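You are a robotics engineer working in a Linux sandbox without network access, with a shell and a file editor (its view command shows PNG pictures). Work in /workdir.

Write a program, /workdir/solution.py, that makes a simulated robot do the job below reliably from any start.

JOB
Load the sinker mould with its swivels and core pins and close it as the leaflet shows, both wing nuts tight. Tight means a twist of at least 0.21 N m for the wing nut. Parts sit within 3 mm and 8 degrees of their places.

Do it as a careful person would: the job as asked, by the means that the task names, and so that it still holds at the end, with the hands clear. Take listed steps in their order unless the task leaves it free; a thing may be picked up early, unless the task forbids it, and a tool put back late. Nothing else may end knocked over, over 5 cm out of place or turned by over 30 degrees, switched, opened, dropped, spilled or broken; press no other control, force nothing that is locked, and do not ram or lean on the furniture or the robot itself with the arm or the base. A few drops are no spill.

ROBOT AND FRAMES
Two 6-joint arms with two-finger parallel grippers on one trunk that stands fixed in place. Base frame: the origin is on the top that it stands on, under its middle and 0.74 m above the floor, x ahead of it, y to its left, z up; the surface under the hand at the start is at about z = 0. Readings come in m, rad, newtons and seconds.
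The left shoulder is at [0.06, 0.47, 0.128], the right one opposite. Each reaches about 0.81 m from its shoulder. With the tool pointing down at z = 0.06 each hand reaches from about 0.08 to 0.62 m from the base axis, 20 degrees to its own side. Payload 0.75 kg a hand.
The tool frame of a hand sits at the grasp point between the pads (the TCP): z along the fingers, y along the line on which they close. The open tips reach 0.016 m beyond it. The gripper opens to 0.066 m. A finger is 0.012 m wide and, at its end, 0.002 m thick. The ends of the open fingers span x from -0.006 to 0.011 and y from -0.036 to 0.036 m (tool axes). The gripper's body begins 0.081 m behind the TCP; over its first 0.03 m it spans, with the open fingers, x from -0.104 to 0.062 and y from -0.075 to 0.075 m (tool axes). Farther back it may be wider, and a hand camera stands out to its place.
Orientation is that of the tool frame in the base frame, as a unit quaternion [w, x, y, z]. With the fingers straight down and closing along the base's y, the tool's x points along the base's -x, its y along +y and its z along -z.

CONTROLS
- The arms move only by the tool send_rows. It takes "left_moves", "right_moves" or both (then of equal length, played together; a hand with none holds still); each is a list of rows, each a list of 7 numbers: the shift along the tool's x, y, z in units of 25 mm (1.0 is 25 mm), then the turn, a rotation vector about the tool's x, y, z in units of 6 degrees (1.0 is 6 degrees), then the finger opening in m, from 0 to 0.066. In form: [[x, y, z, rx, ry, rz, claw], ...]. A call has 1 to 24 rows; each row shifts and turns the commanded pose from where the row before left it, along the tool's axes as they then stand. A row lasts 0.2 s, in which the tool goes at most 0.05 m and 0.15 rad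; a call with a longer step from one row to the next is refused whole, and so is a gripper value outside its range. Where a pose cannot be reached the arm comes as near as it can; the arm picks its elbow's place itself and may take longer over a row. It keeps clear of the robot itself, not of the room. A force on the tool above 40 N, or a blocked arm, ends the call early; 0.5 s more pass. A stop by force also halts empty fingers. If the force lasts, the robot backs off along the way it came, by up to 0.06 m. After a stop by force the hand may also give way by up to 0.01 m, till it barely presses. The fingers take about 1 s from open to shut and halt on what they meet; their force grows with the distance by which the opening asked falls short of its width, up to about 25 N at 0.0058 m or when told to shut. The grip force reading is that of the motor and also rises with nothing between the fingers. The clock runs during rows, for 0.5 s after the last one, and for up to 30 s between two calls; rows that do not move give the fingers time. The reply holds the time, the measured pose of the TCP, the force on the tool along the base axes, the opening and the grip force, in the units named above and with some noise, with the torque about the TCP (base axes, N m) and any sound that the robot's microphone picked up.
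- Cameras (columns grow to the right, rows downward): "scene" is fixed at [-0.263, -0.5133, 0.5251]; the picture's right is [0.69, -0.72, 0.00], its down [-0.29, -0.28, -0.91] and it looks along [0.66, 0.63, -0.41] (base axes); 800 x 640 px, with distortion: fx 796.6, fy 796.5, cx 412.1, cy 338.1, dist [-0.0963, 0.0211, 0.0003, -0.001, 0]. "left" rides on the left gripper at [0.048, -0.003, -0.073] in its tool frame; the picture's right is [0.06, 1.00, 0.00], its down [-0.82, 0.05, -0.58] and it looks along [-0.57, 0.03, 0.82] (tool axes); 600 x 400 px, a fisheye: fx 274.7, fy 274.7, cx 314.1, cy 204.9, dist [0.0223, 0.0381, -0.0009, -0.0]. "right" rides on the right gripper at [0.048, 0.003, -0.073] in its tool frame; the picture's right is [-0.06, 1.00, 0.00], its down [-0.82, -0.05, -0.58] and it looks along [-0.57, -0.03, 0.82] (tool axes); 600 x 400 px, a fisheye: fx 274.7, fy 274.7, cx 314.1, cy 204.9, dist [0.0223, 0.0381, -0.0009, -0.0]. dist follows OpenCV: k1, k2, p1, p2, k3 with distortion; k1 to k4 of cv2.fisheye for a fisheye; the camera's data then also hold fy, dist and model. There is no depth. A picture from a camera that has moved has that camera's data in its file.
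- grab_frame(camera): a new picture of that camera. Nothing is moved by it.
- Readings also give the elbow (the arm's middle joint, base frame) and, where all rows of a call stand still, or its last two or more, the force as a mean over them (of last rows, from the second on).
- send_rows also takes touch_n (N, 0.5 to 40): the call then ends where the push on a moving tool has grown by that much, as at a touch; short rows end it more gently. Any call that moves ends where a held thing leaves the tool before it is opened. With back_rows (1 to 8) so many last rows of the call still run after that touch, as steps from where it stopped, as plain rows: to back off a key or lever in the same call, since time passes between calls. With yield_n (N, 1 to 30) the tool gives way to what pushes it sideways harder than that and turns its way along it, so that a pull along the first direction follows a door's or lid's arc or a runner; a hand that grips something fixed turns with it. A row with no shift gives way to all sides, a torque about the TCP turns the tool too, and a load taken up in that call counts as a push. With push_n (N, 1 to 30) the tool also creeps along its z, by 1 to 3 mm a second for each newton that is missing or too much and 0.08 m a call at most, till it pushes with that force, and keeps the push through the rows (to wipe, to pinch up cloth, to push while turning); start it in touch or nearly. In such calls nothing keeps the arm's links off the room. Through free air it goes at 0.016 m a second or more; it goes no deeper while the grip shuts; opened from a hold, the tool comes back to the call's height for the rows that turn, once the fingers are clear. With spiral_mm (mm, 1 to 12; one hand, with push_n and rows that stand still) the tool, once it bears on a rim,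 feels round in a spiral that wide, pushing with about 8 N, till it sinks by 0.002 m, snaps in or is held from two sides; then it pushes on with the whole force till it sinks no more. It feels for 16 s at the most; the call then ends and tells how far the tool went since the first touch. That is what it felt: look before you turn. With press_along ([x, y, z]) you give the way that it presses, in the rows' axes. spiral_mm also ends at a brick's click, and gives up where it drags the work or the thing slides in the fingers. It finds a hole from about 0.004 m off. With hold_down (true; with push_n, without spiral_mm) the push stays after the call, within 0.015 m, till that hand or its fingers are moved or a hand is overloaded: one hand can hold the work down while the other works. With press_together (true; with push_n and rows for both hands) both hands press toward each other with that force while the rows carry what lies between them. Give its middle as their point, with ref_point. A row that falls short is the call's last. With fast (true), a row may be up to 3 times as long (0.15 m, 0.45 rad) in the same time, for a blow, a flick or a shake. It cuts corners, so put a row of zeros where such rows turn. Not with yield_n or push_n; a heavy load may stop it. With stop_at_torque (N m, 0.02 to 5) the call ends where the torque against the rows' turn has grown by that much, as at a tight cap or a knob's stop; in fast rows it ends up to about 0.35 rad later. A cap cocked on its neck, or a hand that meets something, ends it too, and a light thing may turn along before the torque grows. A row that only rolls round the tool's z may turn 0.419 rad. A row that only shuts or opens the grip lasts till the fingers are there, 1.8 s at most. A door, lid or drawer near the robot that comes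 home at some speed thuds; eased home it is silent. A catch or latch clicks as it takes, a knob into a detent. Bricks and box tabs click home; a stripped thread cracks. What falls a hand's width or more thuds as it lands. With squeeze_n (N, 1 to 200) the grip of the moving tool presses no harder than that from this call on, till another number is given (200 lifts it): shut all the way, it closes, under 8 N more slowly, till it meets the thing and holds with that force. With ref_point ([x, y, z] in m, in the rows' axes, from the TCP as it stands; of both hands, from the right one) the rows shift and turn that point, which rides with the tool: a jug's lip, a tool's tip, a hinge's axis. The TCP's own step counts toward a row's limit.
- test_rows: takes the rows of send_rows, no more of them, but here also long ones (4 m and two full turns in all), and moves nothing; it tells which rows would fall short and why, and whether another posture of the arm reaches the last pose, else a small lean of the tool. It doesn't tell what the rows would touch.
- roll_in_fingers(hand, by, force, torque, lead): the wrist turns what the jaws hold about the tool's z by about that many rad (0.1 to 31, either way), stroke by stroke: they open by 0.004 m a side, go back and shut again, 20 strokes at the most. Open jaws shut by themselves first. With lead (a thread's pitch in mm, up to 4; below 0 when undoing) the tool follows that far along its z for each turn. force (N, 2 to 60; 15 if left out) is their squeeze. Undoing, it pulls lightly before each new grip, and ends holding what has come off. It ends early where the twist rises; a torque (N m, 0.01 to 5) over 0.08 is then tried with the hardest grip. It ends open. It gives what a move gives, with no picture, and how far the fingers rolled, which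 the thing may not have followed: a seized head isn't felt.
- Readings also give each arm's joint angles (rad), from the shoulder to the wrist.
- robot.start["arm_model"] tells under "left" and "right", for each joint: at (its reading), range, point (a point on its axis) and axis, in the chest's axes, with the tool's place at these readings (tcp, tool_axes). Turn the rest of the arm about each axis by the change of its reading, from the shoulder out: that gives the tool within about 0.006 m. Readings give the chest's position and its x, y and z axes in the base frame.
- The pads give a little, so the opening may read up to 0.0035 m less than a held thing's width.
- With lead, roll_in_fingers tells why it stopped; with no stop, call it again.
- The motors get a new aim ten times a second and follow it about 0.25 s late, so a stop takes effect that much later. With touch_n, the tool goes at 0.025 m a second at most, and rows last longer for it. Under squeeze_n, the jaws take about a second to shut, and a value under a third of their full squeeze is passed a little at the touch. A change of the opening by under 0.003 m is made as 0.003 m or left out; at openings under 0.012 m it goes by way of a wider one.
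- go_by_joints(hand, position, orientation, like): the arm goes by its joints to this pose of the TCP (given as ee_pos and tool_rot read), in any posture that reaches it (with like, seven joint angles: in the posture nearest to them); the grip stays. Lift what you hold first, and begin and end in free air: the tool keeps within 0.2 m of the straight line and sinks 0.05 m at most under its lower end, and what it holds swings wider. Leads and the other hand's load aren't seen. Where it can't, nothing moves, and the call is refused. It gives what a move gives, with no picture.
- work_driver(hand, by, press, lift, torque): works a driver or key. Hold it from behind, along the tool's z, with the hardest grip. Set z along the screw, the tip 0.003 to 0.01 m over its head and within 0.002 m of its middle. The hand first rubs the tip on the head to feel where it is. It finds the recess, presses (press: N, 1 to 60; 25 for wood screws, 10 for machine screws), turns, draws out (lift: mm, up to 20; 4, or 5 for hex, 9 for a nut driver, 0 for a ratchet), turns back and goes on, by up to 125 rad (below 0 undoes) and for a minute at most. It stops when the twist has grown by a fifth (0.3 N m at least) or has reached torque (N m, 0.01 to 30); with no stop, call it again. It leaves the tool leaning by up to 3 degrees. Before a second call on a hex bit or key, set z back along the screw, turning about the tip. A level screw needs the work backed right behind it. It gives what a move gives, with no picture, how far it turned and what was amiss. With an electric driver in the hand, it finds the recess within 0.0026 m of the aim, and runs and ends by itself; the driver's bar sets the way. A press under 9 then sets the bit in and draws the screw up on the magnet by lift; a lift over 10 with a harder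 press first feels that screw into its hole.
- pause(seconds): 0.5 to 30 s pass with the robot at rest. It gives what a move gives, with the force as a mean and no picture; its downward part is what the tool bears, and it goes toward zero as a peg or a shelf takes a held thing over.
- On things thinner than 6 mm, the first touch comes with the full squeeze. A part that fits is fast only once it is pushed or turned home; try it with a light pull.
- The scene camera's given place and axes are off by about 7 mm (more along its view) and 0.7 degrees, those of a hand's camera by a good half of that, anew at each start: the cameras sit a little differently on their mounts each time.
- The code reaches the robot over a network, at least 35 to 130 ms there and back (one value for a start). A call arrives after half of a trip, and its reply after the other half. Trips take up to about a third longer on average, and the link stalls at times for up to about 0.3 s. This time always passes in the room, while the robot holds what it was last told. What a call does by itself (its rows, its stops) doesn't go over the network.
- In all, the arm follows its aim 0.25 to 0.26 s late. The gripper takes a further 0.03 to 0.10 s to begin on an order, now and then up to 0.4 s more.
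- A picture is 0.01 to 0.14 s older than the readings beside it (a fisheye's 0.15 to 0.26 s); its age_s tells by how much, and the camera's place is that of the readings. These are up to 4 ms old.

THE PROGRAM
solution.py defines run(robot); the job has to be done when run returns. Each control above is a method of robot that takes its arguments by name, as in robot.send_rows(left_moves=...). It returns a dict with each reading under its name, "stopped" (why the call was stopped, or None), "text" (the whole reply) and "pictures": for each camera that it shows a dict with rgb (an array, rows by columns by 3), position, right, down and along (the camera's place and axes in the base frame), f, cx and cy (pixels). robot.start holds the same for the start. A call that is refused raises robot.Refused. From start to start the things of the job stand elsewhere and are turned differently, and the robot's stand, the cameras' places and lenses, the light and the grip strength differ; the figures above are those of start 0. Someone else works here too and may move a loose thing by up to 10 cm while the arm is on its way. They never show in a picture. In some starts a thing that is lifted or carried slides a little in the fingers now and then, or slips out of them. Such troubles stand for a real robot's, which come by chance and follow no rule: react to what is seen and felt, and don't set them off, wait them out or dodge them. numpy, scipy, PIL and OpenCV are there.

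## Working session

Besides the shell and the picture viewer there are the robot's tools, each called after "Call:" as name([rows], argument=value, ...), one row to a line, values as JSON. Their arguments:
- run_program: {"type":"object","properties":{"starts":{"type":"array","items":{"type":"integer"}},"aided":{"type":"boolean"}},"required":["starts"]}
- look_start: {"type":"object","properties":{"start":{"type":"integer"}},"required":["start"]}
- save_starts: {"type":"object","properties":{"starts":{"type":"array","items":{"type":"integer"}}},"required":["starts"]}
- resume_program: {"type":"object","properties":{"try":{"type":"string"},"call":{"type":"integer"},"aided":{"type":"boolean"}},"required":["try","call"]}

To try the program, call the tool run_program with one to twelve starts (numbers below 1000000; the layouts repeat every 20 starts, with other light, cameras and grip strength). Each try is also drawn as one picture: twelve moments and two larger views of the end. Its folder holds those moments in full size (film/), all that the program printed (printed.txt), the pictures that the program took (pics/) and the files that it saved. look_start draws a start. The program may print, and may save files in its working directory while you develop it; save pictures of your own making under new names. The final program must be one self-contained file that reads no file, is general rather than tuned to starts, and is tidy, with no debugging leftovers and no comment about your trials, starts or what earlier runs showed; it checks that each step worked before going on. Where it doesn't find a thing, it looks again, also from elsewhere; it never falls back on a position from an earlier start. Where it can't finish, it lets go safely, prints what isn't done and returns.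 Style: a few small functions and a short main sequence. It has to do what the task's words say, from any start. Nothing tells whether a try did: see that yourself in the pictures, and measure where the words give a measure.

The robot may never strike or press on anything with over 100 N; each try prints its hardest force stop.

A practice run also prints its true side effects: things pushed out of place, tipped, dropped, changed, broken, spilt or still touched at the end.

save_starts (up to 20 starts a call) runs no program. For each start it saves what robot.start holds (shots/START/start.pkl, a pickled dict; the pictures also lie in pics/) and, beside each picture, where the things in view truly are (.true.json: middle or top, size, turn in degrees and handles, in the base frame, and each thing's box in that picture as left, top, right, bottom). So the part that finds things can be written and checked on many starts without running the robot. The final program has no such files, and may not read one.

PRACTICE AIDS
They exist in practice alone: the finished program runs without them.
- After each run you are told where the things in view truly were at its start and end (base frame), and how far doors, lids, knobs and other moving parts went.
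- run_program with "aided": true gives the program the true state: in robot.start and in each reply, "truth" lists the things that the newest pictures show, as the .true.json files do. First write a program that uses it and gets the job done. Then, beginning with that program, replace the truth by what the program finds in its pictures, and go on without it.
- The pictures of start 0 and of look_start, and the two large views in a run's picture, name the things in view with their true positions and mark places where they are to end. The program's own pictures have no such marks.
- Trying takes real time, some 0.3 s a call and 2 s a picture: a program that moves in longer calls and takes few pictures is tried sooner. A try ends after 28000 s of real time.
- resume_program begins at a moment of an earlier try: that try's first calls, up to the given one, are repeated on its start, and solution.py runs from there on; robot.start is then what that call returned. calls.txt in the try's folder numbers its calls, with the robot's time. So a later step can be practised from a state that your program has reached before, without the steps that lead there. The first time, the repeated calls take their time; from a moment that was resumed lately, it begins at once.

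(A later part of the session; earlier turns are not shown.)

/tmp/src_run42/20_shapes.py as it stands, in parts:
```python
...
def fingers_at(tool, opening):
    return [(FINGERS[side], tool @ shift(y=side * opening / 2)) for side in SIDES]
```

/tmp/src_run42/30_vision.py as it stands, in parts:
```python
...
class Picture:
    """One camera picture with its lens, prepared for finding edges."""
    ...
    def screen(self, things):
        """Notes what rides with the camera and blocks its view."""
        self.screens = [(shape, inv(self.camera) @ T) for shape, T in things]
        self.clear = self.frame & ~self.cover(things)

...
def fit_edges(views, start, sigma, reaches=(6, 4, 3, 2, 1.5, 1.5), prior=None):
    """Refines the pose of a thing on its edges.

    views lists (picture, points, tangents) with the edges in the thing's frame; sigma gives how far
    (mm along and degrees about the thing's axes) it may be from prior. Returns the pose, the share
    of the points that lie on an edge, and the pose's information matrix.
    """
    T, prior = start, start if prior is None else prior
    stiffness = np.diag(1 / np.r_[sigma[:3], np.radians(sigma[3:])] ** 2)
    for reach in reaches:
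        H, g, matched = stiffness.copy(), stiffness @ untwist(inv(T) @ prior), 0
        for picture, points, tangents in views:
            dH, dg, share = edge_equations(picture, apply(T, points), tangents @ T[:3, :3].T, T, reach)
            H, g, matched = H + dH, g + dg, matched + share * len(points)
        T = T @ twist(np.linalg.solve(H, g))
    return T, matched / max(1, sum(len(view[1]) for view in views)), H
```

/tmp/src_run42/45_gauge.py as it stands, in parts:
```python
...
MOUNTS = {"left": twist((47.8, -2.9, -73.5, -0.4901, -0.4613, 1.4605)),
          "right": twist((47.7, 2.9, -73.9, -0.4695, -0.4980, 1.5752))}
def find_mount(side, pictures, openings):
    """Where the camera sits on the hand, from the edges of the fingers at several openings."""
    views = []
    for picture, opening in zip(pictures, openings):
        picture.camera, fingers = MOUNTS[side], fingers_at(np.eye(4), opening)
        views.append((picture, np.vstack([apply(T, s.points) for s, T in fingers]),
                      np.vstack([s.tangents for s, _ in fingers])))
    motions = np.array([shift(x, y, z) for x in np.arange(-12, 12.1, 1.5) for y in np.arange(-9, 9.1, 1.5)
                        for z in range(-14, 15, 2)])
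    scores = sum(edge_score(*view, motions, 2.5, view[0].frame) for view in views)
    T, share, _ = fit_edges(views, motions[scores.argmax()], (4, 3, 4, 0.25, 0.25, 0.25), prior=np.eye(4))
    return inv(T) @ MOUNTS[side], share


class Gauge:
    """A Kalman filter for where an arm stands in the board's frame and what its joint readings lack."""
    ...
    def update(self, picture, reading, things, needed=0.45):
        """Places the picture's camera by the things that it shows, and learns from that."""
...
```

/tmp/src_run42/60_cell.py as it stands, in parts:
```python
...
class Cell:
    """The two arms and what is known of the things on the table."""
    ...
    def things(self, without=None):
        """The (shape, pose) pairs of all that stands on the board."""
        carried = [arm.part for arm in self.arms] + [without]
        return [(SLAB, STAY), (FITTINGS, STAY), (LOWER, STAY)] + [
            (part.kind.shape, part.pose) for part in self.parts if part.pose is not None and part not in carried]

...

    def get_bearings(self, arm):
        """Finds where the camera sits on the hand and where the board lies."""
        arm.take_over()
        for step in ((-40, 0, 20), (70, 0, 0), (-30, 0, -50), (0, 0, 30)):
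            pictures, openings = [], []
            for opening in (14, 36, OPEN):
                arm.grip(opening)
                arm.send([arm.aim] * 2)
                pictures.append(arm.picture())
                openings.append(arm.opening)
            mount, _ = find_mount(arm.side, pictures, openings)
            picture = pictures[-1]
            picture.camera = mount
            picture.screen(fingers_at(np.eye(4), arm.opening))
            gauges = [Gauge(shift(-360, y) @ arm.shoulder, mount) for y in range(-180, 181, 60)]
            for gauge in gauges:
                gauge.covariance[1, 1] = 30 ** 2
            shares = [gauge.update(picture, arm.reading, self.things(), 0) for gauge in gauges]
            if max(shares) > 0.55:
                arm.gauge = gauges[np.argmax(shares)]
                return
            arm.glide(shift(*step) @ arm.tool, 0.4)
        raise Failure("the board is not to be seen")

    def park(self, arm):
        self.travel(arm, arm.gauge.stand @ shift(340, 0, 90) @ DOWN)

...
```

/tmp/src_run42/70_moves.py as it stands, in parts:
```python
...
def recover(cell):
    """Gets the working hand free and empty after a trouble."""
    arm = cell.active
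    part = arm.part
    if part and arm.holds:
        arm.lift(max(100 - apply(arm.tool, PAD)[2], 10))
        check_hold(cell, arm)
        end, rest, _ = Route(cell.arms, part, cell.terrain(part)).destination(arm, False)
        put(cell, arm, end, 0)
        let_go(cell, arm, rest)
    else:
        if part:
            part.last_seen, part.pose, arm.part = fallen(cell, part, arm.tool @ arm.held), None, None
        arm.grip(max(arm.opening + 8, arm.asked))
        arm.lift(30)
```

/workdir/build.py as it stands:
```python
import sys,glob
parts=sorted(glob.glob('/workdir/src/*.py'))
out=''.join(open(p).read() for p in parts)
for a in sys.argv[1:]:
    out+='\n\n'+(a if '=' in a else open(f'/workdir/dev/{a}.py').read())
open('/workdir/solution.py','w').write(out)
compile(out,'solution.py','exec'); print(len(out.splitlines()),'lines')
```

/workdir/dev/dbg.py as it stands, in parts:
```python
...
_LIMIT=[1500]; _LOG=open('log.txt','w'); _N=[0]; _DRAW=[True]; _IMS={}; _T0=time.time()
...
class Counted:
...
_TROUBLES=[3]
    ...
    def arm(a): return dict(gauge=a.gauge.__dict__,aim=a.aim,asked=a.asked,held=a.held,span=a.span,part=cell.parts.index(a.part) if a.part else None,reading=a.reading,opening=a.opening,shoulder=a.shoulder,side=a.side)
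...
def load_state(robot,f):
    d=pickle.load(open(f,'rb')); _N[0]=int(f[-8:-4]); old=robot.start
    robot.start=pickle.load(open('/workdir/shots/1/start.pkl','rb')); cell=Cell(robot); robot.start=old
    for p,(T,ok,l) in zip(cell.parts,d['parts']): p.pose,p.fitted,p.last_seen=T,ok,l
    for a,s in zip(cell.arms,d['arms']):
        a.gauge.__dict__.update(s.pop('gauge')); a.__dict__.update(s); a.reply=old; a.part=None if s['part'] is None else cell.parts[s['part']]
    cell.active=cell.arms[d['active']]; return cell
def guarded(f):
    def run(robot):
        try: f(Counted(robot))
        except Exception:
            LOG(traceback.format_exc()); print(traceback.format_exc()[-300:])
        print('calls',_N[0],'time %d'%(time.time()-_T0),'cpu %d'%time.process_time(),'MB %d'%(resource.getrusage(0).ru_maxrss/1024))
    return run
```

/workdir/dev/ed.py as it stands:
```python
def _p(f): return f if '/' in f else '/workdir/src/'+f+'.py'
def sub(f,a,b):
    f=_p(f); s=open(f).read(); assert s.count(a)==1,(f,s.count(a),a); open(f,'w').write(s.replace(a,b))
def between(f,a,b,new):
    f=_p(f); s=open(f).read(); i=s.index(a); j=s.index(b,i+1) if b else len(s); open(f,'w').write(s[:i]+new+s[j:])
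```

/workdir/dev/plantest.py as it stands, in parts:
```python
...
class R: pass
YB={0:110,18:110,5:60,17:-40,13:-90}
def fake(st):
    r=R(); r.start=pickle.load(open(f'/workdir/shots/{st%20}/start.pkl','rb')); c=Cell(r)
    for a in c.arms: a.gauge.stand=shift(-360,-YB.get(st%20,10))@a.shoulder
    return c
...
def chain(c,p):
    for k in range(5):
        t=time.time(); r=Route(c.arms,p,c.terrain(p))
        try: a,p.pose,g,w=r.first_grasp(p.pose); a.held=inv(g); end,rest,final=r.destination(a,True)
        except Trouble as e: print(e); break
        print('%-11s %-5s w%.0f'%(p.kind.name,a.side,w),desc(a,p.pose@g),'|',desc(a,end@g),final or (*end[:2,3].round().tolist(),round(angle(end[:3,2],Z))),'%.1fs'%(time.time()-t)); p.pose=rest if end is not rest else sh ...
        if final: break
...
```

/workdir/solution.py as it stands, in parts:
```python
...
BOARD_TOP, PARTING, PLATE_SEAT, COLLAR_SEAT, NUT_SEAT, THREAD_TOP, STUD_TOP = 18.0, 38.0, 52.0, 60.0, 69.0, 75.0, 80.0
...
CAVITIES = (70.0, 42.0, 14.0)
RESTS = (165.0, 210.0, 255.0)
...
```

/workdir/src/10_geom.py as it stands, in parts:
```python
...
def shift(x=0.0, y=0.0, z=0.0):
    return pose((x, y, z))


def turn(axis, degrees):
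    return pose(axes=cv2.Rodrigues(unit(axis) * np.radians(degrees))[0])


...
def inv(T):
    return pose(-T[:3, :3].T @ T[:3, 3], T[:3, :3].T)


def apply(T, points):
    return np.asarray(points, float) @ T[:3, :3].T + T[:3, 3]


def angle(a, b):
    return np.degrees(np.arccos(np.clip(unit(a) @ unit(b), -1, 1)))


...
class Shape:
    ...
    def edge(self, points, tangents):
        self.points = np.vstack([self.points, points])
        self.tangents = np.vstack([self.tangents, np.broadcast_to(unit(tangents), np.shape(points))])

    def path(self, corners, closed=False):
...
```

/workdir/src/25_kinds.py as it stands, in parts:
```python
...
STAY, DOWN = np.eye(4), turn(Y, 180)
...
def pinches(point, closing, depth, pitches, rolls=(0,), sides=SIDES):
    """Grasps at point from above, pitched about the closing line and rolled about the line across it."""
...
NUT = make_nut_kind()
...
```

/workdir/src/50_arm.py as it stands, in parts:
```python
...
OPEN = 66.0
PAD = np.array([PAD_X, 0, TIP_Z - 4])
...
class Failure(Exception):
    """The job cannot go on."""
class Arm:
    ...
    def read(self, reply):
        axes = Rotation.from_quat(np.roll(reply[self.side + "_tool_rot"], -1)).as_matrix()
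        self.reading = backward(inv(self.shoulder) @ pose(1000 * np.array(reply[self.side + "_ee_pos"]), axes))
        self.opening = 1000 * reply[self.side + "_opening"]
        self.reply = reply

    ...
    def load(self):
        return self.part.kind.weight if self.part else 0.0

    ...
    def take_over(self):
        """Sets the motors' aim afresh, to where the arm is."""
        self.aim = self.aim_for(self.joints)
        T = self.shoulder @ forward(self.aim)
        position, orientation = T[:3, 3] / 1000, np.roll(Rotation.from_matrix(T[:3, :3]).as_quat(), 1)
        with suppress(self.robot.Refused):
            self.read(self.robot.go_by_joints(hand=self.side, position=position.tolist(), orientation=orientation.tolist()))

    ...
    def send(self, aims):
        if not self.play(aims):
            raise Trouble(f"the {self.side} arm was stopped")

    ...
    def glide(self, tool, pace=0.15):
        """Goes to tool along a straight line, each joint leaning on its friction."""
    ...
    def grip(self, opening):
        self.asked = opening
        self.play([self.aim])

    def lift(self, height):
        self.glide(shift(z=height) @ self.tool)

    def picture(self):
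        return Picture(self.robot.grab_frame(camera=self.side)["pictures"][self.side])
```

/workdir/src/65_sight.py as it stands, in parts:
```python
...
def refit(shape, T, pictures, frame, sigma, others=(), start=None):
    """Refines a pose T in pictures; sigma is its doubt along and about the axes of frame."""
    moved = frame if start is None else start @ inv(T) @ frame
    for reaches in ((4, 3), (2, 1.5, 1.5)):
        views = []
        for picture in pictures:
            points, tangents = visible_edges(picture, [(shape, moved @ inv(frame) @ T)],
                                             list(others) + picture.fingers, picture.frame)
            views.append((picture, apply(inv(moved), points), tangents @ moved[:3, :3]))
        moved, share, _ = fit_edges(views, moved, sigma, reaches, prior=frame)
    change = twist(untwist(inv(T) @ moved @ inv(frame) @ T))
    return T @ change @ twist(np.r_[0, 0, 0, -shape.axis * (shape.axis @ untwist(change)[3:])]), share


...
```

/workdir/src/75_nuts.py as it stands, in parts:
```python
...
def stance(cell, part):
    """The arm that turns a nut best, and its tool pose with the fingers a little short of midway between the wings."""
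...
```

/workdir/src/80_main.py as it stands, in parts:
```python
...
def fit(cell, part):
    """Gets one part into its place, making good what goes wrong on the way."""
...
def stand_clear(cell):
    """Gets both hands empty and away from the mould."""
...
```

```bash
cd /workdir && python3 - <<'E'
import sys; sys.path.insert(0,'dev')
from ed import *
sub('src/70_moves.py',"""        arm.grip(max(arm.opening + 8, arm.asked))
        arm.lift(30)""","""        arm.grip(min(max(arm.opening + 8, arm.asked), OPEN))
        arm.lift(np.clip(160 - apply(arm.tool, PAD)[2], 2, 30))""")
E
cat > dev/r2.py <<'E'
def _run(robot):
    cell=load_state(robot,STATEFILE); cell.leaflet=[shift(y=-8)]
    for i in WHICH: fit(cell,cell.parts[i])
    stand_clear(cell)
_LIMIT[0]=1200; _TROUBLES[0]=8
run=guarded(_run)
E
python3 build.py dbg r2 "STATEFILE='/workdir/runs/043_start199/s0510.pkl'" "WHICH=(10,11)" && python3 dev/smoke.py; sed -n 508,512p runs/043_start199/calls.txt | cut -c1-100; grep -n "STATE" runs/043_start199/log.txt | tail -1
```

```text
1985 lines
undefined: set()
unknown attrs: set()
unused: set()
508 673.6 s grab_frame
509 676.0 s send_rows
510 676.0 s grab_frame
511 678.2 s send_rows
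512 681.0 s send_rows
646: 510 STATE 9
```

Call:
resume_program(try="043_start199", call=510)

```text
start 199: the program ran to its end; ended at 827 s after 117 calls; force stops 0; side effects: none; picture: runs/044_start199/film.png
truly, at the start (base frame, m): locating dowel middle [0.445, 0.34, 0.035], turned -90.0 degrees; locating dowel middle [0.445, 0.3, 0.035], turned -90.0 degrees; barrel swivel middle [0.275, 0.265, 0.03], turned -90.0 degrees; barrel swivel middle [0.275, 0.22, 0.03], turned -90.0 degrees; barrel swivel middle [0.275, 0.175, 0.03], turned -90.0 degrees; core pin middle [0.289, -0.155, 0.031], turned -90.0 degrees; core pin middle [0.289, -0.2, 0.031], turned -90.0 degrees; core pin middle [0.289, -0.245, 0.031], turned -90.0 degrees; upper mould half middle [0.37, 0.265, 0.047], turned -90.0 degrees; sprue plate middle [0.455, -0.245, 0.03], turned -90.0 degrees; spacer collar middle [0.461, -0.037, 0.023], turned -85.0 degrees; spacer collar middle [0.492, -0.176, 0.023], turned -153.0 degrees; wing nut middle [0.305, -0.322, 0.023], turned 83.0 degrees; wing nut middle [0.526, -0.278, 0.006], turned 127.0 degrees; lower mould half middle [0.393, 0.01, 0.049], turned -90.0 degrees; mould project board middle [0.36, 0.01, 0.017], turned -90.0 degrees
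truly, at the end (base frame, m): locating dowel middle [0.427, 0.107, 0.038], turned -57.0 degrees; locating dowel middle [0.427, -0.089, 0.038], turned -146.0 degrees; barrel swivel middle [0.372, 0.079, 0.037], turned -90.0 degrees; barrel swivel middle [0.371, 0.051, 0.037], turned -90.0 degrees; barrel swivel middle [0.371, 0.023, 0.037], turned -90.0 degrees; core pin middle [0.396, -0.005, 0.036], turned -90.0 degrees; core pin middle [0.397, -0.033, 0.036], turned -90.0 degrees; core pin middle [0.396, -0.06, 0.036], turned -90.0 degrees; upper mould half middle [0.41, 0.009, 0.059], turned -90.0 degrees; sprue plate middle [0.401, 0.009, 0.056], turned -90.0 degrees; spacer collar middle [0.402, 0.107, 0.065], turned -40.0 degrees; spacer collar middle [0.401, -0.089, 0.065], turned 112.0 degrees; wing nut middle [0.305, -0.322, 0.023], turned 83.0 degrees; wing nut middle [0.526, -0.278, 0.006], turned 127.0 degrees; blue fishing t-shirt middle [0.405, -0.509, 0.035], its own corners (two of the hem, then the upper outer ends) [[0.41, -0.428, 0.002], [0.428, -0.504, 0.001], [0.307, -0.525, 0.001], [0.478, -0.448, 0.003]], the middle of its top edge [0.352, -0.601, 0.002], 17% lying open
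calls 627 time 1012 cpu 11 MB 267
```

```bash
cd /workdir; grep -vE "look|agree" runs/044_start199/log.txt | cut -c1-150 | head -42
```

```text
 510 === plan collar right w 15 tilt 12 q [ 0.7  0.9 -0.7  0.2  1.3  0.7]
 512   refit 0.90 d [0.28 -0.02 -0.01 | 0.2 0.0 0.0] at [101.49 -47.11  22.49] tilt 0.2 -0.0
 513     glide z 59.9 miss [ 0.26 -0.38  0.58] rot [-0.  -0.3  0.2] push -2.1 
 514     glide z 44.9 miss [-0.02  0.07 -0.14] rot [ 0.1 -0.2 -0.1] push 2.5 
 515   refit 0.77 d [-0.17 0.25 -0.13 | 0.7 -0.0 -0.0] at [101.32 -46.86  22.37] tilt 0.8 0.0
 520     sink z 28.8 miss [ 0.46 -0.14  0.49] rot [-0.7 -0.1 -0. ] push 3.5 True
 525     sink z 25.1 miss [0.31 0.05 0.71] rot [-0.6 -0.2 -0.1] push 8.2 False
 526     grip (0,) -> 15.6 force 32.9
 527     glide z 44.9 miss [ 0.67 -0.62 -1.18] rot [-0.2 -0.1  0.1] push -4.6 
 528     glide z 54.9 miss [ 0.84 -0.08 -2.24] rot [-0.1 -0.4  0.1] push -3.6 
 529   refit 0.83 d [-0.35 0.12 -0.00 | -0.0 -3.4 -0.7] at [ 3.02  0.13 13.19] tilt 168.3 -3.5
 529   = dest [-115.     0.    22.5] False part tilt 0 tilt 12 q [ 1.1  0.7 -0.4  0.2  1.3 -0. ]
 531   refit 0.78 d [-0.03 -0.00 0.02 | 0.5 -0.1 -0.2] at [ 2.98  0.1  13.19] tilt 167.7 -3.5
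 532     glide z 39.0 miss [ 1.45 -0.29 -1.17] rot [ 0.1 -0.3  0. ] push 1.6 
 533   refit 0.74 d [-0.01 -0.03 0.01 | 0.4 -0.0 -0.2] at [ 2.97  0.05 13.19] tilt 167.3 -3.5
 537     sink z 19.5 miss [-0.55 -1.08  0.05] rot [-0.6 -0.4 -0.2] push 1.9 True
 538     sink z 18.3 miss [-0.49 -1.21 -0.05] rot [-0.5 -0.5  0.4] push 2.9 True
 538   PECK collar entry 0 0.3
 539     grip (24.1,) -> 24.3 force 0.0
 540     glide z 55.3 miss [-0.68  0.54 -1.91] rot [ 0.1  0.1 -0.1] push -5.1 
 542     glide z 77.5 miss [-0.16  1.36 -1.85] rot [ 0.2 -0.2 -0.3] push 0.4 
 543   scan [-1.00 -1.00 0.00 | 0.0 0.0 0.0]
 543   refit 0.83 d [0.14 0.16 0.19 | 0.0 -1.2 0.0] at [-115.86   -0.84   22.69] tilt 1.2 0.6
 543 === plan collar left w 16 tilt 1 q [-1.2  0.6 -0.2  0.   1.2  0.1]
 546   refit 0.96 d [-0.13 0.13 0.20 | 0.1 -0.5 0.0] at [-115.99   -0.7    22.7 ] tilt 0.6 0.0
 547     glide z 59.0 miss [-1.62  0.88  0.59] rot [-0.1 -0.5  0.4] push -0.6 
 548     glide z 44.0 miss [-1.18  0.96  1.55] rot [ 0.1 -0.5  0.2] push 3.5 
 549   refit 0.92 d [-0.01 0.04 0.17 | -0.4 -0.7 0.0] at [-116.     -0.66   22.67] tilt 0.8 -0.6
 555     sink z 28.0 miss [0.8  0.07 0.41] rot [ 0.4 -0.2  0.1] push 2.4 True
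 557     sink z 24.3 miss [ 0.55  0.54 -0.31] rot [ 0.5 -0.2  0.3] push 2.7 True
 558     grip (0,) -> 14.8 force 33.1
 559     glide z 43.7 miss [-0.37  1.62 -0.02] rot [ 0.1 -0.1  0. ] push -4.1 
 560     glide z 53.7 miss [-0.94  2.52 -3.79] rot [ 0.3 -0.   0. ] push -5.8 
 561   refit 0.71 d [-0.13 -0.24 0.06 | -1.5 2.7 0.8] at [ 2.84 -0.22 11.59] tilt 177.3 -2.3
 561   = dest [42.  98.  64.5] True part tilt 0 tilt 3 q [-0.8  0.5 -0.3 -0.   1.3  0.8]
 563   refit 0.67 d [-0.05 -0.00 0.05 | -1.0 1.3 0.5] at [ 2.8  -0.2  11.63] tilt 175.5 -3.6
 564     glide z 99.5 miss [-1.77  1.54  0.05] rot [ 0.5 -0.1  0.2] push 1.4 
 565   refit 0.66 d [-0.02 0.01 0.07 | -0.1 -0.0 0.1] at [ 2.75 -0.18 11.68] tilt 175.4 -3.6
 572     sink z 81.5 miss [ 0.03 -0.11  0.09] rot [-0.3 -0.7 -0.1] push 3.8 True
 576     sink z 74.0 miss [ 0.03 -0.09  0.07] rot [-0.3 -0.7  0.1] push 3.3 True
 580     sink z 60.8 miss [ 0.57 -0.37  0.04] rot [-0.2 -0.5  0.2] push 5.7 True
 580   PECK collar entry 20.0 0.8
```

```bash
cd /workdir && python3 - <<'E'
import sys; sys.path.insert(0,'dev')
from ed import *
between('src/60_cell.py','    def get_bearings(self, arm):','    def park(self, arm):','''    def find_board(self, arm, picture, mount, width):
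        """The share of edges and the gauge that suit a picture best, for a board that lies ahead within some width."""
        picture.camera, fits = mount, []
        picture.screen(fingers_at(np.eye(4), arm.opening))
        steps = np.arange(-width, width + 1)
        for x, y, heading in product(360 + 40 * steps, range(-180, 181, 60), range(-10 * width, 10 * width + 1, 5)):
            gauge = Gauge(turn(Z, heading) @ shift(-x, y) @ arm.shoulder, mount)
            gauge.covariance[1, 1] = 30 ** 2
            fits.append((gauge.update(picture, arm.reading, self.things(), 0), gauge))
        return max(fits, key=lambda fit: fit[0])

    def get_bearings(self, arm):
        """Finds where the camera sits on the hand and where the board lies, from elsewhere and more widely if need be."""
        arm.take_over()
        for width, step in enumerate(((-40, 0, 20), (70, 0, 0), (-30, 0, -50), (0, 0, 30))):
            pictures, openings = [], []
            for opening in (14, 36, OPEN):
                arm.grip(opening)
                arm.send([arm.aim] * 2)
                pictures.append(arm.picture())
                openings.append(arm.opening)
            share, gauge = self.find_board(arm, pictures[-1], find_mount(arm.side, pictures, openings), width)
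            if share > 0.55:
                arm.gauge = gauge
                return
            arm.glide(shift(*step) @ arm.tool, 0.4)
        raise Failure("the board is not to be seen")

''')
sub('src/45_gauge.py',"    T, share, _ = fit_edges(views, motions[scores.argmax()], (4, 3, 4, 0.25, 0.25, 0.25), prior=np.eye(4))\n    return inv(T) @ MOUNTS[side], share","    T, _ = fit_edges(views, motions[scores.argmax()], (4, 3, 4, 0.25, 0.25, 0.25), prior=np.eye(4))\n    return inv(T) @ MOUNTS[side]")
sub('src/30_vision.py',"""    (mm along and degrees about the thing's axes) it may be from prior. Returns the pose, the share
    of the points that lie on an edge, and the pose's information matrix.""","""    (mm along and degrees about the thing's axes) it may be from prior. Returns the pose and the
    share of the points that lie on an edge.""")
sub('src/30_vision.py',"for view in views)), H","for view in views))")
sub('src/65_sight.py',"moved, share, _ = fit_edges","moved, share = fit_edges")
E
grep -n "def between" -A8 dev/ed.py; grep -n "fit_edges\|find_mount" src/*.py dev/dbg.py| cut -c1-120; grep -n "def park" src/60_cell.py
cat > /tmp/bw.py <<'E'
import sys; sys.path.insert(0,'/workdir/dev')
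from plantest import *
for st in (0,13):
    r=R(); r.start=pickle.load(open(f'/workdir/shots/{st}/start.pkl','rb')); c=Cell(r)
    for a in c.arms:
        for w,extra in ((0,STAY),(1,STAY),(1,shift(35,0)@turn(Z,8))):
            t=time.time(); p=Picture(r.start['pictures'][a.side]); m=find_mount(a.side,[p],[a.opening]); sh=a.shoulder; a.shoulder=extra@sh
            s,g=c.find_board(a,p,m,w); a.shoulder=sh
            print(st,a.side,w,'%.2f'%s,inv(g.stand@inv(sh))[:3,3].round(),'%.0fs'%(time.time()-t),flush=True)
E
timeout 550 python3 /tmp/bw.py
```

```text
4:def between(f,a,b,new):
5-    f=_p(f); s=open(f).read(); i=s.index(a); j=s.index(b,i+1) if b else len(s); open(f,'w').write(s[:i]+new+s[j:])
src/30_vision.py:164:def fit_edges(views, start, sigma, reaches=(6, 4, 3, 2, 1.5, 1.5), prior=None):
src/45_gauge.py:9:def find_mount(side, pictures, openings):
src/45_gauge.py:19:    T, _ = fit_edges(views, motions[scores.argmax()], (4, 3, 4, 0.25, 0.25, 0.25), prior=np.eye(4))
src/60_cell.py:83:            share, gauge = self.find_board(arm, pictures[-1], find_mount(arm.side, pictures, openings)
src/65_sight.py:19:        moved, share = fit_edges(views, moved, sigma, reaches, prior=frame)
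90:    def park(self, arm):
0 left 0 0.82 [363. 103.   1.] 8s
0 left 1 0.84 [349. 104.   3.] 121s
0 left 1 0.83 [353. 105.   3.] 112s
0 right 0 0.73 [368. 110.   2.] 8s
0 right 1 0.73 [367. 114.  -0.] 125s
0 right 1 0.74 [360. 114.   1.] 137s
13 left 0 0.80 [372. -87.   1.] 8s
```

```bash
cd /workdir && cat > /tmp/yy.py <<'E'
import sys; sys.path.insert(0,'/workdir/dev')
import plantest
from plantest import *
import io,contextlib
for y in (160,-140,-20,35):
    plantest.YB[1]=y; c=fake(1); c.leaflet=[STAY]; out=[]
    for p,T in zip(c.parts[10:],(shift(28,-140,22.5),shift(3,-200,22.5),shift(40,-337,18)@turn(Z,30)@NUT.rests[1],shift(-20,-300,18)@turn(Z,100)@NUT.rests[1])): p.pose=T
    for p in c.parts:
        f=io.StringIO()
        with contextlib.redirect_stdout(f): chain(c,p)
        L=f.getvalue().strip().split('\n'); out.append('%s%d%s'%(p.kind.name[:2],len(L),'' if 'True' in L[-1] else '!'))
    for p in c.parts[12:]:
        try: a,T=stance(c,p); out.append(a.side[0]+'%.0f'%angle(T[:3,2],-Z))
        except Failure: out.append('X')
    print(y,*out)
E
timeout 500 python3 /tmp/yy.py; awk 'length>124{print FILENAME":"FNR": "length}' src/*.py | wc -l; awk 'length>124{print FILENAME":"FNR": "length}' src/*.py; head -14 src/10_geom.py
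```

```text
160 do1 do1 sw1 sw1 sw1 co1 co1 co1 up1 sp2 co5! co5! wi3 wi2 l0 l4
-140 do2 do2 sw1 sw1 sw1 co1 co1 co1 up2 sp1 co5! co5! wi2 wi2 r8 r0
-20 do2 do1 sw1 sw1 sw1 co1 co1 co1 up1 sp1 co5! co5! wi2 wi2 l0 r0
35 do2 do1 sw1 sw1 sw1 co1 co1 co1 up1 sp1 co5! co5! wi2 wi2 l0 r4
4
src/25_kinds.py:91: 128
src/25_kinds.py:125: 130
src/55_route.py:101: 128
src/70_moves.py:19: 128
from contextlib import suppress
from copy import copy
from dataclasses import dataclass
from functools import cached_property, lru_cache
from itertools import product

import cv2
import numpy as np
from scipy.spatial import ConvexHull
from scipy.spatial.transform import Rotation

# ------------------------------------------------------------------ geometry
# Lengths are in mm and poses are 4 x 4 matrices throughout.
```

```bash
cd /workdir && timeout 300 python3 dev/plantest.py 1 | tail -12 | cut -c1-140; cat > /tmp/y2.py <<'E'
exec(open('/tmp/yy.py').read().split('for y in')[0])
plantest.YB[1]=35; c=fake(1); c.leaflet=[STAY]
for p,T in zip(c.parts[10:],(shift(28,-140,22.5),shift(3,-200,22.5),shift(40,-337,18)@turn(Z,30)@NUT.rests[1],shift(-20,-300,18)@turn(Z,100)@NUT.rests[1])): p.pose=T
for p in c.parts[:11]: chain(c,p)
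E
python3 /tmp/y2.py | tail -8 | cut -c1-140
```

```text
collar      right w16 tilt  0 el  0.19 r  0.0  1.0 -0.0 | tilt  0 el  0.05 r  0.0  1.1 -0.0 (-75.0, -100.0, 0) 0.9s
collar      right w16 tilt  0 el  0.05 r  0.0  1.1 -0.0 | tilt  0 el  0.05 r  0.0  1.1 -0.0 (-75.0, -100.0, 0) 0.9s
collar      right w16 tilt  0 el  0.05 r  0.0  1.1 -0.0 | tilt  0 el  0.05 r  0.0  1.1 -0.0 (-75.0, -100.0, 0) 0.8s
collar      right w16 tilt  0 el  0.05 r  0.0  1.1 -0.0 | tilt  0 el  0.05 r  0.0  1.1 -0.0 (-75.0, -100.0, 0) 0.8s
collar      right w16 tilt  0 el  0.05 r  0.0  1.1 -0.0 | tilt  0 el  0.05 r  0.0  1.1 -0.0 (-75.0, -100.0, 0) 0.8s
wing nut    right w9 tilt 28 el  0.29 r  0.5  1.2 -0.6 | tilt 28 el -0.29 r  0.3  0.7  1.0 (-115.0, 100.0, 118) 4.0s
wing nut    left  w31 tilt 25 el -0.21 r  0.2  1.6  0.3 | tilt 61 el  0.49 r  1.3  1.2 -2.4 (-114.0, 100.0, 31) 4.2s
wing nut    left  w31 tilt  0 el  0.23 r  0.0  1.0 -1.1 | tilt  0 el -0.35 r  0.0  1.4  0.8 True 4.4s
wing nut    right w14 tilt  6 el  0.31 r  0.1  1.0 -0.7 | tilt 39 el  0.09 r  0.7  1.3 -1.0 (-116.0, -100.0, 25) 4.8s
wing nut    right w31 tilt  0 el  0.15 r  0.0  1.1  1.1 | tilt  0 el -0.45 r  0.0  1.4 -0.7 True 4.3s
screw left tilt  0 el -0.32 r  0.0  1.3 -1.3
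screw right tilt  0 el -0.39 r -0.0  1.4 -2.8
core pin    right w12 tilt  1 el  0.59 r -0.0  0.9 -2.2 | tilt  0 el -0.48 r  0.0  1.3 -2.2 True 0.2s
upper half  left  w58 tilt 12 el  0.50 r -0.2  0.9  1.3 | tilt 12 el -0.45 r -0.1  1.2  0.8 True 0.1s
sprue plate right w26 tilt 20 el  0.16 r  0.4  0.9  1.7 | tilt 20 el -0.50 r  0.2  1.1  2.4 True 0.3s
collar      right w16 tilt  0 el -0.17 r  0.0  1.2  2.4 | tilt  0 el -0.21 r  0.0  1.2 -0.1 (-115.0, -50.0, 0) 0.9s
collar      left  w16 tilt  0 el -0.39 r  0.0  1.3  0.1 | tilt  0 el  0.03 r  0.0  1.1  0.0 (-75.0, 50.0, 0) 0.9s
collar      left  w16 tilt  0 el  0.03 r  0.0  1.1  0.0 | tilt  0 el  0.03 r  0.0  1.1  0.0 (-75.0, 50.0, 0) 0.8s
collar      left  w16 tilt  0 el  0.03 r  0.0  1.1  0.0 | tilt  0 el  0.03 r  0.0  1.1  0.0 (-75.0, 50.0, 0) 0.9s
collar      left  w16 tilt  0 el  0.03 r  0.0  1.1  0.0 | tilt  0 el  0.03 r  0.0  1.1  0.0 (-75.0, 50.0, 0) 0.9s
```

```bash
cd /workdir && sed -i 's/a.held=inv(g); end/a.held=inv(g); a.span=w-0.5; end/' dev/plantest.py && timeout 500 python3 /tmp/yy.py; sed -n 91p src/25_kinds.py; sed -n 125p src/25_kinds.py; sed -n 101p src/55_route.py; sed -n 19p src/70_moves.py
```

```text
160 do1 do1 sw1 sw1 sw1 co1 co1 co1 up1 sp2 co1 co1 wi2 wi2 l0 l4
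-140 do2 do2 sw1 sw1 sw1 co1 co1 co1 up2 sp1 co1 co1 wi2 wi2 r8 r0
-20 do2 do1 sw1 sw1 sw1 co1 co1 co1 up1 sp1 co2 co1 wi2 wi2 l0 r0
35 do2 do1 sw1 sw1 sw1 co1 co1 co1 up1 sp1 co2 co1 wi2 wi2 l0 r4
    by_hub = [turn(X, -90) @ G for pitch in range(-24, 25, 12) for G in pinches((0, -4.5, 0), Y, -1 - abs(pitch) / 30, [pitch])]
            + [Part(PIN, shift(-98.3, -y, 31) @ turn(Y, -1.3), shift(9.0, -goal, 36.6)) for y, goal in zip(RESTS, CAVITIES[::-1])]
        costs = self.put_strains(arm, [Grip(arm.span + 1, [inv(arm.held)])], 2.5)[..., 0] + np.minimum(self.to_go, 100)[:, None]
    behind = np.vstack([eye + (outline - eye) * (eye[2] + 10 - z) / (eye[2] - outline[:, 2:]) for z in (BOARD_TOP, PLATE_SEAT)])
```

```bash
cd /workdir && python3 - <<'E'
import sys; sys.path.insert(0,'dev')
from ed import *
sub('src/25_kinds.py',"    by_hub = [turn(X, -90) @ G for pitch in range(-24, 25, 12) for G in pinches((0, -4.5, 0), Y, -1 - abs(pitch) / 30, [pitch])]",
"    by_hub = [turn(X, -90) @ G for pitch in range(-24, 25, 12)\n              for G in pinches((0, -4.5, 0), Y, -1 - abs(pitch) / 30, [pitch])]")
sub('src/25_kinds.py',"shift(9.0, -goal, 36.6)) for y, goal in zip(RESTS, CAVITIES[::-1])]","shift(9.0, -goal, 36.6))\n               for y, goal in zip(RESTS, CAVITIES[::-1])]")
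sub('src/55_route.py',"[inv(arm.held)])], 2.5)[..., 0] + np.minimum(self.to_go, 100)[:, None]","[inv(arm.held)])], 2.5)[..., 0]\n        costs += np.minimum(self.to_go, 100)[:, None]")
sub('src/70_moves.py',"/ (eye[2] - outline[:, 2:]) for z in (BOARD_TOP, PLATE_SEAT)])","/ (eye[2] - outline[:, 2:])\n                        for z in (BOARD_TOP, PLATE_SEAT)])")
sub('src/10_geom.py',"from contextlib import suppress\n",'''"""Loads the sinker mould, closes it and tightens its wing nuts.

The parts go on in the leaflet's order: dowels, swivels, core pins, upper half, sprue plate, collars, wing nuts.
The hand cameras match models of the board and of the parts to the edges in their pictures, and so tell where the
hand is, where a part lies and how it sits in the fingers. A part is felt into its place and looked at afterwards;
one that has moved, slipped or not gone home is found again and taken anew. The job itself is at the file's end.
"""
from contextlib import suppress
''')
E
python3 build.py && python3 dev/smoke.py; grep -nE "print\(|open\(|pickle|LOG|trial|TODO" solution.py | cut -c1-140; grep -n "#" solution.py | grep -iE "start|run|try|test" | cut -c1-140; cp -r src /tmp/src_final1
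```

```text
1881 lines
undefined: set()
unknown attrs: set()
unused: {'run'}
1878:        print("The mould is loaded and closed, and both wing nuts are tight.")
1880:        print(f"Stopped: {reason}. Not done:", ", ".join(part.kind.name for part in cell.parts if not part.fitted))
19:# ------------------------------------------------------------------ geometry
352:    entry: float                # how far above its goal it can first meet the mould
```

Call:
run_program(starts=[219,213,200,206,202,214])

```text
start 219: the program ran to its end; ended at 1865 s after 1239 calls; force stops 0; side effects: none; picture: runs/045_start219/film.png
truly, at the start (base frame, m): locating dowel middle [0.445, 0.34, 0.035], turned -90.0 degrees; locating dowel middle [0.445, 0.3, 0.035], turned -90.0 degrees; barrel swivel middle [0.275, 0.265, 0.03], turned -90.0 degrees; barrel swivel middle [0.275, 0.22, 0.03], turned -90.0 degrees; barrel swivel middle [0.275, 0.175, 0.03], turned -90.0 degrees; core pin middle [0.289, -0.155, 0.031], turned -90.0 degrees; core pin middle [0.289, -0.2, 0.031], turned -90.0 degrees; core pin middle [0.289, -0.245, 0.031], turned -90.0 degrees; upper mould half middle [0.37, 0.265, 0.047], turned -90.0 degrees; sprue plate middle [0.455, -0.245, 0.03], turned -90.0 degrees; spacer collar middle [0.461, -0.037, 0.023], turned -85.0 degrees; spacer collar middle [0.492, -0.176, 0.023], turned -153.0 degrees; wing nut middle [0.306, -0.322, 0.023], turned 83.0 degrees; wing nut middle [0.526, -0.277, 0.006], turned 127.0 degrees; lower mould half middle [0.393, 0.01, 0.049], turned -90.0 degrees; mould project board middle [0.36, 0.01, 0.017], turned -90.0 degrees
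truly, at the end (base frame, m): locating dowel middle [0.428, 0.108, 0.038], turned -59.0 degrees; locating dowel middle [0.427, -0.087, 0.038], turned 166.0 degrees; barrel swivel middle [0.373, 0.081, 0.037], turned -90.0 degrees; barrel swivel middle [0.373, 0.052, 0.037], turned -90.0 degrees; barrel swivel middle [0.373, 0.024, 0.037], turned -90.0 degrees; core pin middle [0.397, -0.004, 0.036], turned -90.0 degrees; core pin middle [0.397, -0.032, 0.036], turned -90.0 degrees; core pin middle [0.396, -0.06, 0.036], turned -90.0 degrees; upper mould half middle [0.41, 0.01, 0.059], turned -90.0 degrees; sprue plate middle [0.403, 0.011, 0.056], turned -90.0 degrees; spacer collar middle [0.403, 0.109, 0.064], turned -159.0 degrees; spacer collar middle [0.402, -0.088, 0.064], turned 153.0 degrees; wing nut middle [0.403, 0.109, 0.077], turned -28.0 degrees; wing nut middle [0.402, -0.087, 0.077], turned -21.0 degrees; blue fishing t-shirt middle [0.405, -0.509, 0.035], its own corners (two of the hem, then the upper outer ends) [[0.41, -0.428, 0.002], [0.428, -0.504, 0.001], [0.307, -0.525, 0.001], [0.478, -0.448, 0.003]], the middle of its top edge [0.353, -0.601, 0.002], 17% lying open
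The mould is loaded and closed, and both wing nuts are tight.

start 213: the program ran to its end; ended at 2001 s after 1317 calls; force stops 0; side effects: none; picture: runs/045_start213/film.png
truly, at the start (base frame, m): locating dowel middle [0.445, 0.24, 0.035], turned -90.0 degrees; locating dowel middle [0.445, 0.2, 0.035], turned -90.0 degrees; barrel swivel middle [0.275, 0.165, 0.03], turned -90.0 degrees; barrel swivel middle [0.275, 0.12, 0.03], turned -90.0 degrees; barrel swivel middle [0.275, 0.075, 0.03], turned -90.0 degrees; core pin middle [0.289, -0.255, 0.031], turned -90.0 degrees; core pin middle [0.289, -0.3, 0.031], turned -90.0 degrees; core pin middle [0.289, -0.345, 0.031], turned -90.0 degrees; upper mould half middle [0.37, 0.165, 0.047], turned -90.0 degrees; sprue plate middle [0.455, -0.345, 0.03], turned -90.0 degrees; spacer collar middle [0.469, -0.208, 0.023], turned -155.0 degrees; spacer collar middle [0.382, -0.24, 0.023], turned -78.0 degrees; wing nut middle [0.36, -0.405, 0.023], turned -4.0 degrees; wing nut middle [0.312, -0.397, 0.023], turned 101.0 degrees; mould project board middle [0.36, -0.09, 0.017], turned -90.0 degrees; lower mould half middle [0.393, -0.09, 0.049], turned -90.0 degrees
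truly, at the end (base frame, m): locating dowel middle [0.429, 0.008, 0.038], turned -57.0 degrees; locating dowel middle [0.428, -0.188, 0.038], turned 168.0 degrees; barrel swivel middle [0.373, -0.02, 0.037], turned -90.0 degrees; barrel swivel middle [0.374, -0.048, 0.037], turned -90.0 degrees; barrel swivel middle [0.373, -0.075, 0.037], turned -90.0 degrees; core pin middle [0.397, -0.104, 0.036], turned -91.0 degrees; core pin middle [0.397, -0.132, 0.036], turned -90.0 degrees; core pin middle [0.397, -0.16, 0.036], turned -90.0 degrees; upper mould half middle [0.411, -0.089, 0.059], turned -90.0 degrees; sprue plate middle [0.403, -0.09, 0.056], turned -90.0 degrees; spacer collar middle [0.402, -0.188, 0.064], turned -110.0 degrees; spacer collar middle [0.404, 0.008, 0.064], turned 133.0 degrees; wing nut middle [0.403, 0.008, 0.077], turned -25.0 degrees; wing nut middle [0.402, -0.188, 0.077], turned -26.0 degrees; blue fishing t-shirt middle [0.405, -0.609, 0.035], its own corners (two of the hem, then the upper outer ends) [[0.41, -0.528, 0.002], [0.428, -0.604, 0.001], [0.307, -0.625, 0.001], [0.478, -0.548, 0.003]], the middle of its top edge [0.353, -0.701, 0.002], 17% lying open; mould leaflet middle [0.628, -0.131, 0.133], turned -91.0 degrees
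The mould is loaded and closed, and both wing nuts are tight.

start 200: the program ran to its end; ended at 1757 s after 1163 calls; force stops 0; side effects: none; picture: runs/045_start200/film.png
truly, at the start (base frame, m): locating dowel middle [0.445, 0.44, 0.035], turned -90.0 degrees; locating dowel middle [0.445, 0.4, 0.035], turned -90.0 degrees; barrel swivel middle [0.275, 0.365, 0.03], turned -90.0 degrees; barrel swivel middle [0.275, 0.32, 0.03], turned -90.0 degrees; barrel swivel middle [0.275, 0.275, 0.03], turned -90.0 degrees; core pin middle [0.289, -0.055, 0.031], turned -90.0 degrees; core pin middle [0.289, -0.1, 0.031], turned -90.0 degrees; core pin middle [0.289, -0.145, 0.031], turned -90.0 degrees; upper mould half middle [0.37, 0.365, 0.047], turned -90.0 degrees; sprue plate middle [0.455, -0.145, 0.03], turned -90.0 degrees; spacer collar middle [0.416, -0.062, 0.023], turned 28.0 degrees; spacer collar middle [0.468, 0.18, 0.023], turned -33.0 degrees; wing nut middle [0.4, -0.227, 0.023], turned -109.0 degrees; wing nut middle [0.351, -0.23, 0.023], turned 161.0 degrees; lower mould half middle [0.393, 0.11, 0.049], turned -90.0 degrees; mould project board middle [0.36, 0.11, 0.017], turned -90.0 degrees
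truly, at the end (base frame, m): locating dowel middle [0.427, 0.208, 0.038], turned -123.0 degrees; locating dowel middle [0.428, 0.012, 0.038], turned -80.0 degrees; barrel swivel middle [0.371, 0.179, 0.037], turned -90.0 degrees; barrel swivel middle [0.372, 0.152, 0.037], turned -90.0 degrees; barrel swivel middle [0.372, 0.124, 0.037], turned -90.0 degrees; core pin middle [0.397, 0.096, 0.036], turned -90.0 degrees; core pin middle [0.397, 0.068, 0.036], turned -90.0 degrees; core pin middle [0.397, 0.04, 0.036], turned -90.0 degrees; upper mould half middle [0.41, 0.109, 0.059], turned -90.0 degrees; sprue plate middle [0.403, 0.11, 0.056], turned -90.0 degrees; spacer collar middle [0.402, 0.208, 0.064], turned -150.0 degrees; spacer collar middle [0.403, 0.011, 0.064], turned 4.0 degrees; wing nut middle [0.403, 0.012, 0.077], turned -21.0 degrees; wing nut middle [0.402, 0.208, 0.077], turned -23.0 degrees; blue fishing t-shirt middle [0.405, -0.409, 0.035], its own corners (two of the hem, then the upper outer ends) [[0.41, -0.328, 0.002], [0.428, -0.404, 0.001], [0.307, -0.425, 0.001], [0.478, -0.348, 0.003]], the middle of its top edge [0.353, -0.501, 0.002], 17% lying open; lower mould half middle [0.393, 0.11, 0.049], turned -90.0 degrees
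The mould is loaded and closed, and both wing nuts are tight.

start 206: the program ran to its end; ended at 1837 s after 1157 calls; force stops 0; side effects: none; picture: runs/045_start206/film.png
truly, at the start (base frame, m): locating dowel middle [0.445, 0.34, 0.035], turned -90.0 degrees; locating dowel middle [0.445, 0.3, 0.035], turned -90.0 degrees; barrel swivel middle [0.275, 0.265, 0.03], turned -90.0 degrees; barrel swivel middle [0.275, 0.22, 0.03], turned -90.0 degrees; barrel swivel middle [0.275, 0.175, 0.03], turned -90.0 degrees; core pin middle [0.289, -0.155, 0.031], turned -90.0 degrees; core pin middle [0.289, -0.2, 0.031], turned -90.0 degrees; core pin middle [0.289, -0.245, 0.031], turned -90.0 degrees; upper mould half middle [0.37, 0.265, 0.047], turned -90.0 degrees; sprue plate middle [0.455, -0.245, 0.03], turned -90.0 degrees; spacer collar middle [0.316, 0.001, 0.023], turned 21.0 degrees; spacer collar middle [0.506, 0.036, 0.023], turned 89.0 degrees; wing nut middle [0.43, -0.394, 0.009], turned 49.0 degrees; wing nut middle [0.325, -0.296, 0.023], turned 148.0 degrees; lower mould half middle [0.393, 0.01, 0.049], turned -90.0 degrees; mould project board middle [0.36, 0.01, 0.017], turned -90.0 degrees
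truly, at the end (base frame, m): locating dowel middle [0.429, 0.107, 0.038], turned -78.0 degrees; locating dowel middle [0.426, -0.089, 0.038], turned -178.0 degrees; barrel swivel middle [0.374, 0.08, 0.037], turned -91.0 degrees; barrel swivel middle [0.373, 0.052, 0.037], turned -91.0 degrees; barrel swivel middle [0.372, 0.025, 0.037], turned -91.0 degrees; core pin middle [0.395, -0.004, 0.036], turned -91.0 degrees; core pin middle [0.395, -0.032, 0.036], turned -91.0 degrees; core pin middle [0.396, -0.06, 0.036], turned -91.0 degrees; upper mould half middle [0.411, 0.01, 0.059], turned -91.0 degrees; sprue plate middle [0.402, 0.01, 0.056], turned -91.0 degrees; spacer collar middle [0.4, -0.089, 0.064], turned 160.0 degrees; spacer collar middle [0.404, 0.107, 0.064], turned 54.0 degrees; wing nut middle [0.401, -0.088, 0.077], turned 153.0 degrees; wing nut middle [0.404, 0.108, 0.077], turned -32.0 degrees; blue fishing t-shirt middle [0.405, -0.509, 0.035], its own corners (two of the hem, then the upper outer ends) [[0.41, -0.428, 0.002], [0.428, -0.504, 0.001], [0.307, -0.525, 0.001], [0.478, -0.448, 0.003]], the middle of its top edge [0.352, -0.601, 0.002], 17% lying open
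The mould is loaded and closed, and both wing nuts are tight.

start 202: the program ran to its end; ended at 1884 s after 1265 calls; force stops 0; side effects: none; picture: runs/045_start202/film.png
truly, at the start (base frame, m): locating dowel middle [0.445, 0.34, 0.035], turned -90.0 degrees; locating dowel middle [0.445, 0.3, 0.035], turned -90.0 degrees; barrel swivel middle [0.275, 0.265, 0.03], turned -90.0 degrees; barrel swivel middle [0.275, 0.22, 0.03], turned -90.0 degrees; barrel swivel middle [0.275, 0.175, 0.03], turned -90.0 degrees; core pin middle [0.289, -0.155, 0.031], turned -90.0 degrees; core pin middle [0.289, -0.2, 0.031], turned -90.0 degrees; core pin middle [0.289, -0.245, 0.031], turned -90.0 degrees; upper mould half middle [0.37, 0.265, 0.047], turned -90.0 degrees; sprue plate middle [0.455, -0.245, 0.03], turned -90.0 degrees; spacer collar middle [0.472, 0.055, 0.023], turned -69.0 degrees; spacer collar middle [0.502, 0.021, 0.023], turned -114.0 degrees; wing nut middle [0.356, -0.386, 0.009], turned -165.0 degrees; wing nut middle [0.416, -0.266, 0.023], turned -88.0 degrees; lower mould half middle [0.393, 0.01, 0.049], turned -90.0 degrees; mould project board middle [0.36, 0.01, 0.017], turned -90.0 degrees
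truly, at the end (base frame, m): locating dowel middle [0.428, 0.108, 0.038], turned -77.0 degrees; locating dowel middle [0.428, -0.088, 0.038], turned 168.0 degrees; barrel swivel middle [0.374, 0.08, 0.037], turned -90.0 degrees; barrel swivel middle [0.373, 0.053, 0.037], turned -91.0 degrees; barrel swivel middle [0.373, 0.024, 0.037], turned -90.0 degrees; core pin middle [0.397, -0.003, 0.036], turned -90.0 degrees; core pin middle [0.396, -0.032, 0.036], turned -90.0 degrees; core pin middle [0.396, -0.059, 0.036], turned -90.0 degrees; upper mould half middle [0.411, 0.01, 0.059], turned -90.0 degrees; sprue plate middle [0.403, 0.011, 0.056], turned -90.0 degrees; spacer collar middle [0.402, -0.088, 0.064], turned 118.0 degrees; spacer collar middle [0.403, 0.109, 0.064], turned -83.0 degrees; wing nut middle [0.403, 0.109, 0.077], turned -24.0 degrees; wing nut middle [0.403, -0.087, 0.077], turned 158.0 degrees; blue fishing t-shirt middle [0.405, -0.509, 0.035], its own corners (two of the hem, then the upper outer ends) [[0.41, -0.428, 0.002], [0.428, -0.504, 0.001], [0.307, -0.525, 0.001], [0.478, -0.448, 0.003]], the middle of its top edge [0.353, -0.601, 0.002], 17% lying open
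The mould is loaded and closed, and both wing nuts are tight.

start 214: the program ran to its end; ended at 1892 s after 1179 calls; force stops 0; side effects: none; picture: runs/045_start214/film.png
truly, at the start (base frame, m): locating dowel middle [0.445, 0.34, 0.035], turned -90.0 degrees; locating dowel middle [0.445, 0.3, 0.035], turned -90.0 degrees; barrel swivel middle [0.275, 0.265, 0.03], turned -90.0 degrees; barrel swivel middle [0.275, 0.22, 0.03], turned -90.0 degrees; barrel swivel middle [0.275, 0.175, 0.03], turned -90.0 degrees; core pin middle [0.289, -0.155, 0.031], turned -90.0 degrees; core pin middle [0.289, -0.2, 0.031], turned -90.0 degrees; core pin middle [0.289, -0.245, 0.031], turned -90.0 degrees; upper mould half middle [0.37, 0.265, 0.047], turned -90.0 degrees; sprue plate middle [0.455, -0.245, 0.03], turned -90.0 degrees; spacer collar middle [0.482, -0.031, 0.023], turned 137.0 degrees; spacer collar middle [0.412, -0.159, 0.023], turned -26.0 degrees; wing nut middle [0.36, -0.231, 0.023], turned -73.0 degrees; wing nut middle [0.301, -0.361, 0.023], turned -39.0 degrees; lower mould half middle [0.393, 0.01, 0.049], turned -90.0 degrees; mould project board middle [0.36, 0.01, 0.017], turned -90.0 degrees
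truly, at the end (base frame, m): locating dowel middle [0.428, 0.108, 0.038], turned -77.0 degrees; locating dowel middle [0.426, -0.088, 0.038], turned 167.0 degrees; barrel swivel middle [0.372, 0.08, 0.037], turned -91.0 degrees; barrel swivel middle [0.373, 0.052, 0.037], turned -91.0 degrees; barrel swivel middle [0.372, 0.024, 0.037], turned -91.0 degrees; core pin middle [0.396, -0.004, 0.036], turned -91.0 degrees; core pin middle [0.396, -0.032, 0.036], turned -91.0 degrees; core pin middle [0.396, -0.06, 0.036], turned -91.0 degrees; upper mould half middle [0.41, 0.01, 0.059], turned -90.0 degrees; sprue plate middle [0.402, 0.011, 0.056], turned -90.0 degrees; spacer collar middle [0.403, 0.108, 0.064], turned 59.0 degrees; spacer collar middle [0.402, -0.088, 0.064], turned -99.0 degrees; wing nut middle [0.401, -0.088, 0.077], turned 162.0 degrees; wing nut middle [0.403, 0.108, 0.077], turned -19.0 degrees; blue fishing t-shirt middle [0.405, -0.509, 0.035], its own corners (two of the hem, then the upper outer ends) [[0.41, -0.428, 0.002], [0.428, -0.504, 0.001], [0.307, -0.525, 0.001], [0.478, -0.448, 0.003]], the middle of its top edge [0.352, -0.601, 0.002], 17% lying open
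The mould is loaded and closed, and both wing nuts are tight.
```

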